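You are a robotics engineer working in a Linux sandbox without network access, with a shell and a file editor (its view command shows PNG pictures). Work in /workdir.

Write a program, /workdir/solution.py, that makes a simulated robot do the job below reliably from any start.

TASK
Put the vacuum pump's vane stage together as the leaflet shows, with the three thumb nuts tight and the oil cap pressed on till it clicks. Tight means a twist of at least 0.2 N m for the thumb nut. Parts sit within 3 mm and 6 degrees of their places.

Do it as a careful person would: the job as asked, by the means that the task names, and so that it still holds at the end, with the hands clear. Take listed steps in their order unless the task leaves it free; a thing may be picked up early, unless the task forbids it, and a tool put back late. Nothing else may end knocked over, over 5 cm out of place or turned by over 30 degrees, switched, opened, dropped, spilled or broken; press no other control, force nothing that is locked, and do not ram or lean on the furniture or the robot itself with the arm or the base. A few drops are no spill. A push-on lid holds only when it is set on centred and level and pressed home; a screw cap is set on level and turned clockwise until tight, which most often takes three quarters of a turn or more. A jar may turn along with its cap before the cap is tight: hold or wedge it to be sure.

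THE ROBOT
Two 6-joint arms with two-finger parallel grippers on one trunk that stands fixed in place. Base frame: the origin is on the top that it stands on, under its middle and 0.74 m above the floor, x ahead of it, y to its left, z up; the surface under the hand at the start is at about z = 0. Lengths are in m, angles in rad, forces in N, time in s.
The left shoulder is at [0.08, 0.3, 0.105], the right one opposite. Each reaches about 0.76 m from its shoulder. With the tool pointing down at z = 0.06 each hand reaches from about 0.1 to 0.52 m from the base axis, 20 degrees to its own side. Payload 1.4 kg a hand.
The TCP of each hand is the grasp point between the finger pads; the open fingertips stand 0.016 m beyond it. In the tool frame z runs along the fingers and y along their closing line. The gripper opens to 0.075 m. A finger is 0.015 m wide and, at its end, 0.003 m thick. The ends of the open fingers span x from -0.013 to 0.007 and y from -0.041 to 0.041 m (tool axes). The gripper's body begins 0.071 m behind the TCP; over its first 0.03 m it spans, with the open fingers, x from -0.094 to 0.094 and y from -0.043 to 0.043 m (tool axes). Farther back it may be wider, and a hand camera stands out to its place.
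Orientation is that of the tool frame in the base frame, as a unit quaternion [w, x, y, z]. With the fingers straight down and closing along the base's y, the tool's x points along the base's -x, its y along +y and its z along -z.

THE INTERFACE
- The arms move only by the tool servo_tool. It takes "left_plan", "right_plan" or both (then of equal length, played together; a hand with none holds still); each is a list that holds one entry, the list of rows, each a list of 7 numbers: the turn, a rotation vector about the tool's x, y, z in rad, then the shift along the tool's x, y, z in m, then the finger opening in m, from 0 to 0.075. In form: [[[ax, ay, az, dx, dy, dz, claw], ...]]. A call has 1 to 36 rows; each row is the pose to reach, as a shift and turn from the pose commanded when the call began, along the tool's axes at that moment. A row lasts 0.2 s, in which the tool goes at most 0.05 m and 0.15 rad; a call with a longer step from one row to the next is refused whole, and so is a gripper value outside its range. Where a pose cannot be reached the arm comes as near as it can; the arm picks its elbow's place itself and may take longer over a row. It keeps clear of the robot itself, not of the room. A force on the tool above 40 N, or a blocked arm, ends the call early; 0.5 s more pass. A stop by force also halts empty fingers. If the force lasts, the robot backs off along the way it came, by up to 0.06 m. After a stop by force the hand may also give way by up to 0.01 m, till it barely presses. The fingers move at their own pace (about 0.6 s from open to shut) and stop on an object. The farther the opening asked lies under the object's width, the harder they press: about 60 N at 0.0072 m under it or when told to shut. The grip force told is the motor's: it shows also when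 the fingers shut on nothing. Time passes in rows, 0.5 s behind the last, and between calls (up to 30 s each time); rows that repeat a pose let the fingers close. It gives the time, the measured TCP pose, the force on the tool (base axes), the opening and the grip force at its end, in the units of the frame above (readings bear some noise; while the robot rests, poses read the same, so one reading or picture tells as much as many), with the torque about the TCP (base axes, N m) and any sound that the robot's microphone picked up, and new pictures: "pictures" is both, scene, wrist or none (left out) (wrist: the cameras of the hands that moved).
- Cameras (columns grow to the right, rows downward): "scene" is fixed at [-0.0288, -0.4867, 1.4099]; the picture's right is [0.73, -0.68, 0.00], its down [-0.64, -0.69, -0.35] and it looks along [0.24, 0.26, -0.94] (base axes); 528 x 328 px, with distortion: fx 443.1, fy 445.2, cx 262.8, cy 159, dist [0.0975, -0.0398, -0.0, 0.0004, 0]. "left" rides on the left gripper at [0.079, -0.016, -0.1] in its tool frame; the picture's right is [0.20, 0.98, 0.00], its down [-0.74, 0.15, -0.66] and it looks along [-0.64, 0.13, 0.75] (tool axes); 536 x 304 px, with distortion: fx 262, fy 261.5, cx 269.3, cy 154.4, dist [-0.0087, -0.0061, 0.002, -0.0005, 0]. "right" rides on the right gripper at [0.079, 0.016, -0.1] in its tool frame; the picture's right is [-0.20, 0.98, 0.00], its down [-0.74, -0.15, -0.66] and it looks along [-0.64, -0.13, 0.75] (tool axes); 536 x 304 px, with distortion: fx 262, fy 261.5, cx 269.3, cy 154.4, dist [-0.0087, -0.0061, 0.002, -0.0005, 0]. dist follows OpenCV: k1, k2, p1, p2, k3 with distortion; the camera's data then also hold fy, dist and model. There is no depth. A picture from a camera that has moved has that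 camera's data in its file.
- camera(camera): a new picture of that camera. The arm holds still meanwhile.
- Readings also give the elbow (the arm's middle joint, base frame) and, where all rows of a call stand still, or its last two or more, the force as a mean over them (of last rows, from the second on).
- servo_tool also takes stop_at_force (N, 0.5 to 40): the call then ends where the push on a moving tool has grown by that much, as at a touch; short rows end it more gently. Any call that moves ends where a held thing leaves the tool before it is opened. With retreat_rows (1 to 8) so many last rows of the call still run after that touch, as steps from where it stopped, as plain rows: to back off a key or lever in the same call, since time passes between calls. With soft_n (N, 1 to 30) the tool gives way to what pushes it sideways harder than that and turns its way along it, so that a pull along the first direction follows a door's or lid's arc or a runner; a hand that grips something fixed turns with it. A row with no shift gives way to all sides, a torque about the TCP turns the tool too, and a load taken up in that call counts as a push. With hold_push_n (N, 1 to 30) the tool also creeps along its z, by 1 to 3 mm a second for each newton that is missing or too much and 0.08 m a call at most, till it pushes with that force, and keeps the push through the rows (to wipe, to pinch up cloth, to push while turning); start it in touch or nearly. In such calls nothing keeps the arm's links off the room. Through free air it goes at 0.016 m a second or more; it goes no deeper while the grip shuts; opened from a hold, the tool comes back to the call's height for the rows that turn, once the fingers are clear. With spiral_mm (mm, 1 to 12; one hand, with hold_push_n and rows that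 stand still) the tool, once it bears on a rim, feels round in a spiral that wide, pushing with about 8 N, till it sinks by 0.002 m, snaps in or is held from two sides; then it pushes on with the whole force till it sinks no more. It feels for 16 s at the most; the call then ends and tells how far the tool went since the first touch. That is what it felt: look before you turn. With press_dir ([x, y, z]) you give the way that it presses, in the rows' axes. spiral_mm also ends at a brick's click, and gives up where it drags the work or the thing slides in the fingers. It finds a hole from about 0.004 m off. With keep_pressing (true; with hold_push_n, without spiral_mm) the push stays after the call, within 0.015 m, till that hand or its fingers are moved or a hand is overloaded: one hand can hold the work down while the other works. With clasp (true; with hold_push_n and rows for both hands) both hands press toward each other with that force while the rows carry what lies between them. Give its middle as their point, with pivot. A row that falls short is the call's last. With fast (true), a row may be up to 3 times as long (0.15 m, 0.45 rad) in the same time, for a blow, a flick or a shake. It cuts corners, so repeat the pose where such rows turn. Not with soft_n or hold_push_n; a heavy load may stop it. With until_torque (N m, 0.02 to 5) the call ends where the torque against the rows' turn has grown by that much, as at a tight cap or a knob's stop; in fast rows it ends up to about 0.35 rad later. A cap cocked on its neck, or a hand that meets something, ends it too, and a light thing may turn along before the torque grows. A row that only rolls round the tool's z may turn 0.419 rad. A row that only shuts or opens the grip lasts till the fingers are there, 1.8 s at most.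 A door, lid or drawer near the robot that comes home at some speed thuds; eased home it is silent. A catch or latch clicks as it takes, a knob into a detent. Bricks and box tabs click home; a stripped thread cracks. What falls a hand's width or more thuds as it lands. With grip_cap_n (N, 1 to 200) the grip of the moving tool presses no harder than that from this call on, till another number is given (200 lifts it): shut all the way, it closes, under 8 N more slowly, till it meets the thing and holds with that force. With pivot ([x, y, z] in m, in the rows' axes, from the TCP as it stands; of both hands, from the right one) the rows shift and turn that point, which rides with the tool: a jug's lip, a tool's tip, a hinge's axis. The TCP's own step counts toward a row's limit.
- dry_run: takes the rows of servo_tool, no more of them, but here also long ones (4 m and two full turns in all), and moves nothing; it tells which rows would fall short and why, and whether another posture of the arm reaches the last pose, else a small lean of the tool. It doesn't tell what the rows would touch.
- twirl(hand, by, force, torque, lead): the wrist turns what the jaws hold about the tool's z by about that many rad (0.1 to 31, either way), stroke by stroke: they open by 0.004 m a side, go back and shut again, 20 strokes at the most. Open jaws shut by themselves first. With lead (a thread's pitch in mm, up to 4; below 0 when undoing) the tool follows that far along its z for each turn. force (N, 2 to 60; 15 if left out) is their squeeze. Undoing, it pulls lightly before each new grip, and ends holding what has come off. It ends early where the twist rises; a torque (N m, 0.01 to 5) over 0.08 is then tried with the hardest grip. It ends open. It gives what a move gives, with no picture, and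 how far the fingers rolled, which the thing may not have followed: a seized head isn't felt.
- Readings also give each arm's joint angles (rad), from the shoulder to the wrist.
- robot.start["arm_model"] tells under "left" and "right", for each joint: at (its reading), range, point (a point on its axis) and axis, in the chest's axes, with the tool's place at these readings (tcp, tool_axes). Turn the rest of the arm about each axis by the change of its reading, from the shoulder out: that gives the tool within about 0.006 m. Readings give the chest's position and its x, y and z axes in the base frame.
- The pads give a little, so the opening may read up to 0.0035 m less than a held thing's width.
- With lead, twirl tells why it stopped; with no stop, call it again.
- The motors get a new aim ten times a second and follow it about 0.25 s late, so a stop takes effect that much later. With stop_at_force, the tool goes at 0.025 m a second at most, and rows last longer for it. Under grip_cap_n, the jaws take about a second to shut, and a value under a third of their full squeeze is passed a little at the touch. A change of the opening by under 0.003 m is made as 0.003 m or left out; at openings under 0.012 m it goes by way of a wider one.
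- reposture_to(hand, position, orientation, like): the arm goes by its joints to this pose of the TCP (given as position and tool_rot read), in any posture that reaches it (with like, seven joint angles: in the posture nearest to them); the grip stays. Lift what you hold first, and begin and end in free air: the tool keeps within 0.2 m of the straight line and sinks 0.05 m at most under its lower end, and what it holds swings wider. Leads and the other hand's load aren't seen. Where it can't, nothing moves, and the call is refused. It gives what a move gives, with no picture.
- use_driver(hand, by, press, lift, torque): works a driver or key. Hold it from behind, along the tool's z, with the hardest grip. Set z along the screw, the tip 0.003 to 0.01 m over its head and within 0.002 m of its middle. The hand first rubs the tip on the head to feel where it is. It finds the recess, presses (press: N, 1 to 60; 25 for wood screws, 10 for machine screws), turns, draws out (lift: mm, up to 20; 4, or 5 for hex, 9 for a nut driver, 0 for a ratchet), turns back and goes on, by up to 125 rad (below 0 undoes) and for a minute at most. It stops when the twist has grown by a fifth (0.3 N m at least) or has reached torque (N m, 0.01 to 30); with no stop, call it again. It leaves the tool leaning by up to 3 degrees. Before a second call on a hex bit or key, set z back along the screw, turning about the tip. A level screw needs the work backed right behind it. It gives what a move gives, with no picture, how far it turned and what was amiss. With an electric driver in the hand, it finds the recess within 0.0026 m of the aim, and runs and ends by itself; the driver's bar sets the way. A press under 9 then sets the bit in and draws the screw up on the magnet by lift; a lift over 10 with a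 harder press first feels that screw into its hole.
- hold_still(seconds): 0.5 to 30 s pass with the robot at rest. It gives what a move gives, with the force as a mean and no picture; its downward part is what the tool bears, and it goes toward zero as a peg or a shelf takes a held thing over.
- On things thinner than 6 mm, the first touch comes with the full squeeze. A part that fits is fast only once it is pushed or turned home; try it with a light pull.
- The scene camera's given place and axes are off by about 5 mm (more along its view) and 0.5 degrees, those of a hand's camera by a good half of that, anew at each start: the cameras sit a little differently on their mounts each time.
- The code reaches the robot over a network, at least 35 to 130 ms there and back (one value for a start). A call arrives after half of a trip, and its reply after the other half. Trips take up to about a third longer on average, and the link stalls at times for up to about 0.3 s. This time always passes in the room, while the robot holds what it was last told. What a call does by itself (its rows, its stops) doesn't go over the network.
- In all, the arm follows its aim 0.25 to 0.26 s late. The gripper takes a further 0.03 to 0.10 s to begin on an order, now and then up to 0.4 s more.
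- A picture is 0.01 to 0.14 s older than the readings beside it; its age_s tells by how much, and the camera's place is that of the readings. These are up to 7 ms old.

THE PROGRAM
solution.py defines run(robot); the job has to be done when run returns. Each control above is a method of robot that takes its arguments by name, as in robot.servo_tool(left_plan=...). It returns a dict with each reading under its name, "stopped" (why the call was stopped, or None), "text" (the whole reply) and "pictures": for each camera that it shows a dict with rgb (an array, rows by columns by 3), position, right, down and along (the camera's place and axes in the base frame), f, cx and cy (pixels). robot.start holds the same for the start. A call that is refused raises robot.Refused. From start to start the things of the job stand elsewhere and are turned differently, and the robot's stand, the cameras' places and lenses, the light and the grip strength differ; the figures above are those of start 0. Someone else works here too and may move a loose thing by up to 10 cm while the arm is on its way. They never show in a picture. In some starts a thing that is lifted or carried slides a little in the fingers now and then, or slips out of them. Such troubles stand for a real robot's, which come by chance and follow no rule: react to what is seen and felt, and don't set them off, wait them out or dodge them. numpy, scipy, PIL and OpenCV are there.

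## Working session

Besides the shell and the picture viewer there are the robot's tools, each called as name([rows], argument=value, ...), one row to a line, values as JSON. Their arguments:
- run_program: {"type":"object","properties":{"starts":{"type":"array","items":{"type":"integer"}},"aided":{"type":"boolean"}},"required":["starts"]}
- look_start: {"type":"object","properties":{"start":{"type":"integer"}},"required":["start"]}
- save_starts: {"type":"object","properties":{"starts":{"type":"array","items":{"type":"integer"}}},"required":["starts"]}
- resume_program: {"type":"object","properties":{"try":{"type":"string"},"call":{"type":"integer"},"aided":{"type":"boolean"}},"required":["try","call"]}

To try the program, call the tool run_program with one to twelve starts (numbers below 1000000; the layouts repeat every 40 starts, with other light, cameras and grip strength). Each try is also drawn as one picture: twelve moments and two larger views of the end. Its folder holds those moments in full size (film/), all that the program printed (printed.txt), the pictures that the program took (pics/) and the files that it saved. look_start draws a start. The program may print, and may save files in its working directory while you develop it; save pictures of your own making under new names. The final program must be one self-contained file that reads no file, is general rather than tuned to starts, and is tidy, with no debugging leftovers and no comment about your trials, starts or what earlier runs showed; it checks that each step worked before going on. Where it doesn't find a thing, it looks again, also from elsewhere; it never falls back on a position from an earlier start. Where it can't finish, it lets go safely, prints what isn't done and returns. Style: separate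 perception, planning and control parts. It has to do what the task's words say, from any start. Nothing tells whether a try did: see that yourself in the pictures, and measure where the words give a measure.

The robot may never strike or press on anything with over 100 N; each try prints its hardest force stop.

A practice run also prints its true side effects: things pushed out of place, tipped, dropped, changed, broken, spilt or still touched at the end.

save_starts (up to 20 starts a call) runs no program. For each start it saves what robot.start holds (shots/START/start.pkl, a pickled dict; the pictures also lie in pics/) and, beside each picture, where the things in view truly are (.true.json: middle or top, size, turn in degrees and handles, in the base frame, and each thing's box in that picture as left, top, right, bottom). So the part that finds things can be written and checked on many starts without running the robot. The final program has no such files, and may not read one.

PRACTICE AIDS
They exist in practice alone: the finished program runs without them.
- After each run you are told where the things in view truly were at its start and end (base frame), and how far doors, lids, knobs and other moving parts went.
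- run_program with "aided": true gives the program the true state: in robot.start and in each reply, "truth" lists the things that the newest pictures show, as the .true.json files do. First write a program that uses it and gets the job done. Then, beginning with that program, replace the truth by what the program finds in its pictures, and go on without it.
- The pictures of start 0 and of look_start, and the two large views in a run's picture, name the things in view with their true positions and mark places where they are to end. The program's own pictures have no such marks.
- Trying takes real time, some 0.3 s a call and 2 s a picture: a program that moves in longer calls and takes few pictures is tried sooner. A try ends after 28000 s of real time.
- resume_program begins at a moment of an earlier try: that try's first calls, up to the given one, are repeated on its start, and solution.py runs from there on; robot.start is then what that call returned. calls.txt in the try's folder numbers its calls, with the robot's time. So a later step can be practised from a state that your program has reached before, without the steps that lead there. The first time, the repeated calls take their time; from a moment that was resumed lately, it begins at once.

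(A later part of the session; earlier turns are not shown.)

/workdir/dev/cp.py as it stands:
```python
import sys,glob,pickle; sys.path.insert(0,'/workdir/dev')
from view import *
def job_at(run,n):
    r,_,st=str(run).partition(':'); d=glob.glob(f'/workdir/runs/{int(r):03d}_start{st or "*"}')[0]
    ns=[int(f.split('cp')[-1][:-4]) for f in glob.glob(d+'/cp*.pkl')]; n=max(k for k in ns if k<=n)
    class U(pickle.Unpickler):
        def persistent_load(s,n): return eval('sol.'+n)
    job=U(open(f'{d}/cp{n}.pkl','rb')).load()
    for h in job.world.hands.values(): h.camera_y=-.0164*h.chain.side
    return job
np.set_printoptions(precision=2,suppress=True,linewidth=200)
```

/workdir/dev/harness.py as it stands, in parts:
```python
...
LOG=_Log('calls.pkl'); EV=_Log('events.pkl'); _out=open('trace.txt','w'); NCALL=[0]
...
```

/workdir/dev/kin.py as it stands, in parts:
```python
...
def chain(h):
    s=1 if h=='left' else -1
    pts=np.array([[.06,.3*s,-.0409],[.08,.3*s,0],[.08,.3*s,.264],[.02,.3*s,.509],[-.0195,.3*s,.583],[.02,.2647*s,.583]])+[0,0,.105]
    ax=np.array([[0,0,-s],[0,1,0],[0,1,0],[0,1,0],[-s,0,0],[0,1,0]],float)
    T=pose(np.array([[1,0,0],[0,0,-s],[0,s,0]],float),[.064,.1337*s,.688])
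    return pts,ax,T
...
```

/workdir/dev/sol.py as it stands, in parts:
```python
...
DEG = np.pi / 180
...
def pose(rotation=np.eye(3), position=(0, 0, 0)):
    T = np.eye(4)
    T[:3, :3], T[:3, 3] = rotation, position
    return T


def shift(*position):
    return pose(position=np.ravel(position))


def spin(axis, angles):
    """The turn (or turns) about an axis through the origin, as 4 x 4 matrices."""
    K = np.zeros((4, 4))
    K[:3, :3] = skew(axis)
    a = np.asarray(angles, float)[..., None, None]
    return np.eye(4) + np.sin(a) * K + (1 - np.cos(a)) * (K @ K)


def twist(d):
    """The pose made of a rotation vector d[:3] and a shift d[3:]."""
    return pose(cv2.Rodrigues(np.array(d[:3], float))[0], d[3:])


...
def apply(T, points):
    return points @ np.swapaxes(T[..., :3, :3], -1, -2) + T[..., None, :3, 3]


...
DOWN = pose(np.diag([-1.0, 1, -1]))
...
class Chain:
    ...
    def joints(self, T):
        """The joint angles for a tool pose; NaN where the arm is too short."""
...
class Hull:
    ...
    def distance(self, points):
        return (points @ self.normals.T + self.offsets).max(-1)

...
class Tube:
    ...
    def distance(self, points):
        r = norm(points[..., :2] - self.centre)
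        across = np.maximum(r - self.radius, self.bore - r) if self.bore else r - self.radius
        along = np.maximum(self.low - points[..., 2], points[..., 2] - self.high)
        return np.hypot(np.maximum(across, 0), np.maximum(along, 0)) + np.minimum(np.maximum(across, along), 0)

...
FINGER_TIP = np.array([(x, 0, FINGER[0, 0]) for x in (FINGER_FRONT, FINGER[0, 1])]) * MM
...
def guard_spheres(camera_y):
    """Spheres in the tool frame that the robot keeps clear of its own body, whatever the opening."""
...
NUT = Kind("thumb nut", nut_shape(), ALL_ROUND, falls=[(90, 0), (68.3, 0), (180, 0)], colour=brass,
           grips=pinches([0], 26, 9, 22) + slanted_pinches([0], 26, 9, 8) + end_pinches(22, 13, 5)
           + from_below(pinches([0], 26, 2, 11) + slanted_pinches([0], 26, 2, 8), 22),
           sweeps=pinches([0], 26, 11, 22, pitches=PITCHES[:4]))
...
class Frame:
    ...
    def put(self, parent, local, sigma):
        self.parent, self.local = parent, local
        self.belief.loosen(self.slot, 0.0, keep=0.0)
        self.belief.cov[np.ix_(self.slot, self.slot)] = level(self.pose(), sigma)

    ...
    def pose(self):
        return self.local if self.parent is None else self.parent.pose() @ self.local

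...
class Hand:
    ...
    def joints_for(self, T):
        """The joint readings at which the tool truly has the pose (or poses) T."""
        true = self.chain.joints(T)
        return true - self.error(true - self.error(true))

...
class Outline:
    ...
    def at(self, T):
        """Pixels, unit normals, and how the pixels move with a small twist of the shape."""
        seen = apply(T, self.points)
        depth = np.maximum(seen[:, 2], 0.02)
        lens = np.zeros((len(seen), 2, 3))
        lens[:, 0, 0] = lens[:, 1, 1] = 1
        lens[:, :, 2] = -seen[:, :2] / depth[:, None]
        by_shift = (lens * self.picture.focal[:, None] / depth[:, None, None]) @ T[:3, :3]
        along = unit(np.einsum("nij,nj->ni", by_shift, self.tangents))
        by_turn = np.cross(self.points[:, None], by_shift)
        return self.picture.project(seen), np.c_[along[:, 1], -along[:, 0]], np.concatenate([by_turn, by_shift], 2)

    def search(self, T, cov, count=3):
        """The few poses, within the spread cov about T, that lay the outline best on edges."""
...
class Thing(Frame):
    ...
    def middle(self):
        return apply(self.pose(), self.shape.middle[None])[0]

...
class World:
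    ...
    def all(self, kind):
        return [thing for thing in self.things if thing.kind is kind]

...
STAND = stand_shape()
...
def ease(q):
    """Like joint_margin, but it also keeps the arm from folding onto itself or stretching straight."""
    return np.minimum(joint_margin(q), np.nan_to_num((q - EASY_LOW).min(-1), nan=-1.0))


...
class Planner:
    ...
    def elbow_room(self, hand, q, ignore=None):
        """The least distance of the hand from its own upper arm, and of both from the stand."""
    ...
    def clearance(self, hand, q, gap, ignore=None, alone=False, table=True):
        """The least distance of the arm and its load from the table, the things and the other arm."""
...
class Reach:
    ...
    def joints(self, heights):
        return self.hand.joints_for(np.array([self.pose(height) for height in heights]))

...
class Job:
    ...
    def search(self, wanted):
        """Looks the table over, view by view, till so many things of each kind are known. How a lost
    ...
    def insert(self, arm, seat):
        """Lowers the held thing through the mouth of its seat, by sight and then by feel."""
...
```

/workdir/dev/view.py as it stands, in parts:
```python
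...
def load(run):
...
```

```bash
cd /workdir; cat > tmp/g2.py <<'E'
import sys,re; sys.path.insert(0,'/workdir/dev')
from cp import *
def study(run,a,b):
    job=job_at(run,a); p=job.planner; LOG,EV=load(run); cmd={}
    for n,(name,kw,r) in enumerate(LOG[:b]):
        if n==0: continue
        if name=='reposture_to':
            w,x,y,z=kw['orientation']; cmd[kw['hand']]=pose(Rotation.from_quat([x,y,z,w]).as_matrix(),kw['position'])
        for hn in('left','right'):
            if hn+'_plan' in kw and hn in cmd:
                rows=np.array(kw[hn+'_plan'][0]); T=np.array([cmd[hn]@twist(x[:6]) for x in rows]); h=job.world.hands[hn]
                if name=='servo_tool': cmd[hn]=T[-1]
                elif n>=a:
                    m=re.search(r'row (\d+): ([^;]*); (short by [^;]*);(.*)',r['text']); q=h.chain.joints(T); k=int(m[1])-1 if m else None
                    e=p.elbow_room(h,np.nan_to_num(q))*1e3
                    if m:
                        g=guard_spheres(h.camera_y); c=apply(T[k],g[:,:3]); d=STAND.distance(c)-g[:,3]
                        print(n,'row',k,len(q),'room',e[max(k-1,0):k+2].round(),e[-1].round(),'q',q[k].round(2),'tcp',(T[k,:3,3]*1e3).round(),'sph',(g[d.argmin(),:3]*1e3).round(),(c[d.argmin()]*1e3).round(),round(d.min()*1e3),m[3][9:],m[4][:30])
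                    else: print(n,'ok',e.min().round(),q[-1].round(2))
study('36:58',460,500); study('36:63',672,700)
E
python tmp/g2.py 2>&1 | cut -c1-230; COLS=200 dev/tr 36:58 467 470 v | cut -c1-200
```

```text
467 ok -2.0 [1.38 0.21 2.04 0.87 1.51 1.74]
470 row 6 11 room [ 3. -3. -3.] -3.0 q [1.25 0.18 2.03 0.92 1.25 1.6 ] tcp [67. 17. 49.] sph [ -1. -37.   3.] [ 54. -18.  46.] -3 0.005 m and 0.035 rad  another posture of the arm re
471 row 7 12 room [ 2. -3. -3.] -3.0 q [1.21 0.2  2.05 0.91 1.17 1.56] tcp [67. 17. 49.] sph [ -1. -37.   3.] [ 54. -18.  46.] -3 0.006 m and 0.052 rad  another posture of the arm re
472 row 10 16 room [ 3.  0. -3.] -3.0 q [1.14 0.25 2.06 0.89 1.04 1.48] tcp [70. 15. 46.] sph [ -1. -37.   3.] [ 57. -19.  43.] 0 0.004 m and 0.07 rad  another posture of the arm re
473 row 10 16 room [ 1. -2. -4.] -4.0 q [1.15 0.24 2.06 0.9  1.04 1.48] tcp [68. 16. 47.] sph [ -1. -37.   3.] [ 55. -19.  45.] -2 0.005 m and 0.087 rad  another posture of the arm re
474 row 8 14 room [ 3. -1. -4.] -4.0 q [1.18 0.22 2.05 0.9  1.13 1.53] tcp [70. 16. 47.] sph [ -1. -37.   3.] [ 56. -18.  44.] -1 0.004 m and 0.052 rad  another posture of the arm re
475 row 10 17 room [ 4.  1. -1.] -3.0 q [1.13 0.27 2.05 0.9  1.01 1.45] tcp [71. 15. 44.] sph [ -1. -37.   3.] [ 58. -20.  42.] 1 0.003 m and 0.07 rad  another posture of the arm re
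483 row 7 13 room [ 4. -1. -5.] -5.0 q [1.13 0.26 2.05 0.91 1.   1.45] tcp [70. 16. 52.] sph [ -1. -37.   3.] [ 56. -18.  49.] -1 0.009 m and 0.017 rad  another posture of the arm re
493 row 6 12 room [ 4. -0. -5.] -5.0 q [1.13 0.26 2.04 0.92 1.   1.45] tcp [70. 16. 53.] sph [ -1. -37.   3.] [ 57. -18.  50.] 0 0.009 m and 0.017 rad  another posture of the arm re
673 ok -0.0 [-0.75  0.03  2.45  1.11  1.46  0.19]
686 row 5 11 room [3. 2. 2.] -3.0 q [-0.73 -0.22  2.4   1.27  1.49  0.23] tcp [ 140. -339.   57.] sph [ -1. -37.   3.] [ 109. -360.   53.] 2 0.007 m and 0.052 rad  no clear posture reaches the 
687 row 32 36 room [1. 0. 0.] -2.0 q [ 0.11 -0.13  2.43  1.26  1.81 -0.43] tcp [ 145. -348.   53.] sph [-1. 37.  3.] [ 123. -318.   48.] 14 0.004 m and 0.052 rad  no clear posture reaches the 
688 row 9 11 room [-2. -4. -4.] -4.0 q [-0.58  0.03  2.43  1.13  1.51  0.11] tcp [ 140. -334.   20.] sph [ -1. -37.   3.] [ 115. -362.   17.] 8 0.018 m and 0.0 rad  no clear posture reaches the 
689 row 32 36 room [ 1. -1. -3.] -1.0 q [ 0.32 -0.04  2.42  1.27  1.85 -0.4 ] tcp [ 149. -336.   52.] sph [-1. 37.  3.] [ 122. -311.   48.] 11 0.005 m and 0.07 rad  no clear posture reaches the 
690 row 35 36 room [-0. -4.] -4.0 q [ 0.15  0.13  2.46  1.11  1.84 -0.36] tcp [ 145. -347.   17.] sph [-1. 37.  3.] [ 124. -317.   13.] 14 0.026 m and 0.0 rad  no clear posture reaches the 
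695 row 7 15 room [13.  9.  5.] -0.0 q [-0.8  -0.05  2.28  1.34  1.48  0.15] tcp [ 143. -354.   67.] sph [ -1. -37.   3.] [ 112. -375.   64.] 9 0.004 m and 0.0 rad  no clear posture reaches the 
696 row 9 17 room [12.  9.  5.] -3.0 q [-0.76 -0.2   2.34  1.31  1.5   0.2 ] tcp [ 142. -350.   68.] sph [ -1. -37.   3.] [ 112. -371.   64.] 9 0.006 m and 0.0 rad  no clear posture reaches the 
697 row 14 16 room [-1. -3. -3.] -3.0 q [-0.58  0.03  2.43  1.13  1.5   0.11] tcp [ 140. -333.   20.] sph [ -1. -37.   3.] [ 116. -361.   16.] 9 0.018 m and 0.0 rad  no clear posture reaches the 
698 row 32 36 room [2. 0. 0.] -3.0 q [ 0.11 -0.13  2.43  1.26  1.81 -0.42] tcp [ 144. -347.   52.] sph [-1. 37.  3.] [ 123. -317.   48.] 13 0.004 m and 0.052 rad  no clear posture reaches the 
699 row 32 36 room [ 2. -3. -3.] -2.0 q [ 0.35 -0.02  2.44  1.26  1.87 -0.41] tcp [ 147. -338.   50.] sph [-1. 37.  3.] [ 119. -314.   46.] 8 0.009 m and 0.122 rad  no clear posture reaches the 
[467]   dry every row is in reach
[467] grip thumb nut right yaw -19 pitch -5 0 22 aside 0.0 open 38 room 48 0.03
[468]   servo_tool right rows 22 t 1144.4 gap 0.0381 F [-0.8, 0.1, -1.1] M [0.03, -0.02, -0.03] stopped in row 21 (right hand): the arm was blocked (arm near the robot's body); the commanded pose is n
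[468]      see vane rack sup 0.91 len  420 chi   8.2 [ 0.2 -0.3  0.4 -2.6 -1.3  0.3]
[468]      see thumb nut sup 0.55 len  292 chi   1.5 [-0.1  0.4  0.  -0.5 -0.  -0.8]
[469]   reposture_to right rows 0 t 1145.5 gap 0.0381 F [-0.3, 0.7, -0.1] M [-0.02, 0.01, -0.03]  {'stops so far': 1}
[470]   dry right hand would fall short: row 7, 8, 9, 10, 11 (row 7: the arm would meet the robot's body; short by 0.005 m and 0.035 rad; anot
```

```bash
cd /workdir; cat src/00_head.py; sed -n 1,75p src/10_geometry.py; sed -n '/^class Shape/,/^def [a-z]*_shape/p' src/20_shapes.py | grep -nE "def |self\.(skin|corners|middle|radius) " ; sed -n '/    def finish/,/^def /p' src/20_shapes.py | head -32
```

```text
"""Assembles the vane stage of a vacuum pump with two soft arms and their hand cameras.

The file has six parts: geometry and kinematics, the shapes of the things, perception,
planning, control, and the job itself. Lengths are in m unless a name says mm.
"""
import contextlib
import itertools

import cv2
import numpy as np
from scipy.spatial import ConvexHull
from scipy.spatial.transform import Rotation

MM = 1e-3
DEG = np.pi / 180
X, Y, Z = np.eye(3)


class Trouble(Exception):
    """A step did not work out."""


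class Slip(Trouble):
    """A thing has left the fingers."""


class Impasse(Exception):
    """The job cannot be finished."""
# ======================================================================================
# Geometry and kinematics
# ======================================================================================

def norm(v):
    return np.linalg.norm(v, axis=-1)


def unit(v):
    return v / np.maximum(norm(v), 1e-12)[..., None]


def skew(v):
    return np.array([[0, -v[2], v[1]], [v[2], 0, -v[0]], [-v[1], v[0], 0]])


def pose(rotation=np.eye(3), position=(0, 0, 0)):
    T = np.eye(4)
    T[:3, :3], T[:3, 3] = rotation, position
    return T


def shift(*position):
    return pose(position=np.ravel(position))


def spin(axis, angles):
    """The turn (or turns) about an axis through the origin, as 4 x 4 matrices."""
    K = np.zeros((4, 4))
    K[:3, :3] = skew(axis)
    a = np.asarray(angles, float)[..., None, None]
    return np.eye(4) + np.sin(a) * K + (1 - np.cos(a)) * (K @ K)


def twist(d):
    """The pose made of a rotation vector d[:3] and a shift d[3:]."""
    return pose(cv2.Rodrigues(np.array(d[:3], float))[0], d[3:])


def untwist(T):
    return np.r_[Rotation.from_matrix(T[:3, :3]).as_rotvec(), T[:3, 3]]


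def inverse(T):
    return pose(T[:3, :3].T, -T[:3, :3].T @ T[:3, 3])


def apply(T, points):
    return points @ np.swapaxes(T[..., :3, :3], -1, -2) + T[..., None, :3, 3]


def adjoint(T):
    """Carries a small twist from the frame T to the frame that T is given in."""
    A = np.zeros((6, 6))
    A[:3, :3] = A[3:, 3:] = T[:3, :3]
    A[3:, :3] = skew(T[:3, 3]) @ T[:3, :3]
    return A


def angle_between(a, b):
    return np.arccos(np.clip(np.sum(unit(a) * unit(b), axis=-1), -1, 1))


def yaw_of(T):
    return np.arctan2(T[1, 0] - T[0, 1], T[0, 0] + T[1, 1])


DOWN = pose(np.diag([-1.0, 1, -1]))
JOINT_LOW = np.array([-2.583, -1.536, 0.035, -1.536, 0.035, -2.059])
JOINT_HIGH = np.array([3.019, 2.059, 3.054, 1.536, 3.107, 2.059])


class Chain:
    """The nominal kinematics of one arm. Joint vectors and poses may come in stacks."""

5:    def __init__(self):
9:    def add_edge(self, points, tangents):
13:    def line(self, *corners):
18:    def rectangle(self, x0, x1, y0, y1, z):
21:    def circle(self, x, y, z, radius, outside=()):
30:    def block(self, x0, x1, y0, y1, z0, z1, top=True, uprights=True, foot=False):
37:    def cylinder(self, x, y, radius, z0, z1, bore=0.0, top=True, foot=False, sides=True, outside=()):
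44:    def finish(self):
45:        self.corners = np.concatenate([solid.corners for solid in self.solids])
46:        self.middle = (self.corners.min(0) + self.corners.max(0)) / 2
47:        self.radius = norm(self.corners - self.middle).max()
48:        self.skin = np.r_[self.corners, self.points[::8]]
51:    def edges(self, eye):
68:    def hides(self, points, eye, grow):
74:    def distance(self, points):
77:    def lowest(self, T):
81:def on_bolt_circle(*degrees):
93:def pump_shape():
    def finish(self):
        self.corners = np.concatenate([solid.corners for solid in self.solids])
        self.middle = (self.corners.min(0) + self.corners.max(0)) / 2
        self.radius = norm(self.corners - self.middle).max()
        self.skin = np.r_[self.corners, self.points[::8]]
        return self

    def edges(self, eye):
        """Edge points and their directions as seen from eye, whether hidden or not."""
        points, tangents = [self.points], [self.tangents]
        for tube in self.sides:
            away = eye[:2] - tube.centre
            spread = np.arccos(min(1.0, tube.radius / max(norm(away), 1e-9)))
            z = np.arange(tube.low + 0.75 * MM, tube.high - 0.5 * MM, MM)
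            for a in np.arctan2(away[1], away[0]) + np.array([-spread, spread]):
                rim = tube.centre + tube.radius * np.array([np.cos(a), np.sin(a)])
                points.append(np.c_[np.tile(rim, (len(z), 1)), z])
                tangents.append(np.tile(Z, (len(z), 1)))
            if tube in self.rounded:
                a = np.arctan2(away[1], away[0]) + np.arange(spread, 2 * np.pi - spread, MM / tube.radius)
                points.append(np.c_[tube.centre + tube.radius * np.c_[np.cos(a), np.sin(a)], tube.high + 0 * a])
                tangents.append(np.c_[-np.sin(a), np.cos(a), 0 * a])
        return np.concatenate(points), np.concatenate(tangents)

    def hides(self, points, eye, grow):
        hidden = np.zeros(len(points), bool)
        for solid in self.solids:
            hidden |= solid.hides(points, eye, grow)
        return hidden

    def distance(self, points):
        return np.min([solid.distance(points) for solid in self.solids], axis=0)
```

```bash
cd /workdir; cat > tmp/g3.py <<'E'
import sys; sys.path.insert(0,'/workdir/dev')
from cp import *
def study(run,n,put=None):
    job=job_at(run,n); w=job.world; p=job.planner
    t=min([t for t in w.all(NUT) if not t.fitted],key=lambda t:t.middle()[0])
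    if put is not None: t.put(None,put,np.zeros(6))
    print(run,t.middle()*1e3); c=t.middle()
    yaw,pitch,side,roll=np.array(list(itertools.product(range(0,360,5),range(-45,66,5),(-1,0,1),(0,-4,4,-8,8)))).T.astype(float)
    R=spin(Z,yaw*DEG); tools=R@spin(X,roll*DEG)@spin(Y,-pitch*DEG)@DOWN
    skin=apply(t.pose(),t.shape.skin); half=abs((skin-c)@R[:,:3,1].T).max(0)
    tip=FINGER_TIP.mean(0)+side[:,None]*.0375*Y
    tools[:,:3,3]=np.r_[c[:2],skin[:,2].max()-.006]+R[:,:3,1]*(side*(half+.003))[:,None]-np.einsum('nij,nj->ni',tools[:,:3,:3],tip)
    for h in w.hands.values():
        q=h.joints_for(tools); q2=h.joints_for(shift(0,0,.02)@tools); ok=(np.minimum(ease(q),ease(q2))>.04)
        e=np.full(len(q),-1.); r=e.copy()
        for ch in np.array_split(np.flatnonzero(ok),20):
            if len(ch): e[ch]=np.minimum(p.elbow_room(h,q[ch],t),p.elbow_room(h,q2[ch],t)); r[ch]=p.clearance(h,q[ch],.075,t,alone=True)
        e[r<0.001]=-1
        for sel,nm in ((roll==0,'level'),(roll<99,'all')):
            k=np.argmax(np.where(sel,e,-2)); print('  ',h.name,nm,'elbow',round(e[k]*1e3,1),'room',round(r[k]*1e3),'ease',ease(q[k]).round(2),'yaw,pitch,side,roll',yaw[k],pitch[k],side[k],roll[k],'n>5',(e[sel]>0.005).sum())
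study('36:63',672); study('31:23',490); study('31:34',384)
study('36:58',999,shift(.0587,.0154,0)@spin(Z,-19*DEG)@NUT.rests[1])
E
python tmp/g3.py
```

```text
36:63 [ 112.4  -332.38   11.04]
   left level elbow -8.8 room 10 ease 0.24 yaw,pitch,side,roll 245.0 50.0 -1.0 0.0 n>5 0
   left all elbow 4.4 room 1 ease 0.2 yaw,pitch,side,roll 250.0 50.0 -1.0 -8.0 n>5 0
   right level elbow 6.8 room 4 ease 0.38 yaw,pitch,side,roll 305.0 -35.0 -1.0 0.0 n>5 3
   right all elbow 12.6 room 3 ease 0.43 yaw,pitch,side,roll 315.0 -25.0 -1.0 -8.0 n>5 54
31:23 [ 112.53 -332.26   11.  ]
   left level elbow -8.5 room 10 ease 0.25 yaw,pitch,side,roll 245.0 50.0 -1.0 0.0 n>5 0
   left all elbow 4.8 room 1 ease 0.21 yaw,pitch,side,roll 250.0 50.0 -1.0 -8.0 n>5 0
   right level elbow 7.9 room 4 ease 0.38 yaw,pitch,side,roll 305.0 -35.0 -1.0 0.0 n>5 4
   right all elbow 13.0 room 3 ease 0.43 yaw,pitch,side,roll 315.0 -25.0 -1.0 -8.0 n>5 62
31:34 [ 148.1  -280.03   11.32]
   left level elbow 27.3 room 2 ease 0.41 yaw,pitch,side,roll 235.0 50.0 -1.0 0.0 n>5 36
   left all elbow 27.5 room 3 ease 0.39 yaw,pitch,side,roll 230.0 50.0 -1.0 4.0 n>5 177
   right level elbow 14.3 room 3 ease 0.34 yaw,pitch,side,roll 80.0 -40.0 1.0 0.0 n>5 13
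   right all elbow 23.0 room 5 ease 0.29 yaw,pitch,side,roll 355.0 -10.0 -1.0 -8.0 n>5 64
36:58 [58.7 15.4 13. ]
   left level elbow 8.1 room 2 ease 0.31 yaw,pitch,side,roll 15.0 -45.0 0.0 0.0 n>5 15
   left all elbow 8.1 room 2 ease 0.31 yaw,pitch,side,roll 15.0 -45.0 0.0 0.0 n>5 53
   right level elbow 18.6 room 2 ease 0.13 yaw,pitch,side,roll 15.0 -45.0 0.0 0.0 n>5 91
   right all elbow 18.6 room 2 ease 0.13 yaw,pitch,side,roll 15.0 -45.0 0.0 0.0 n>5 393
```

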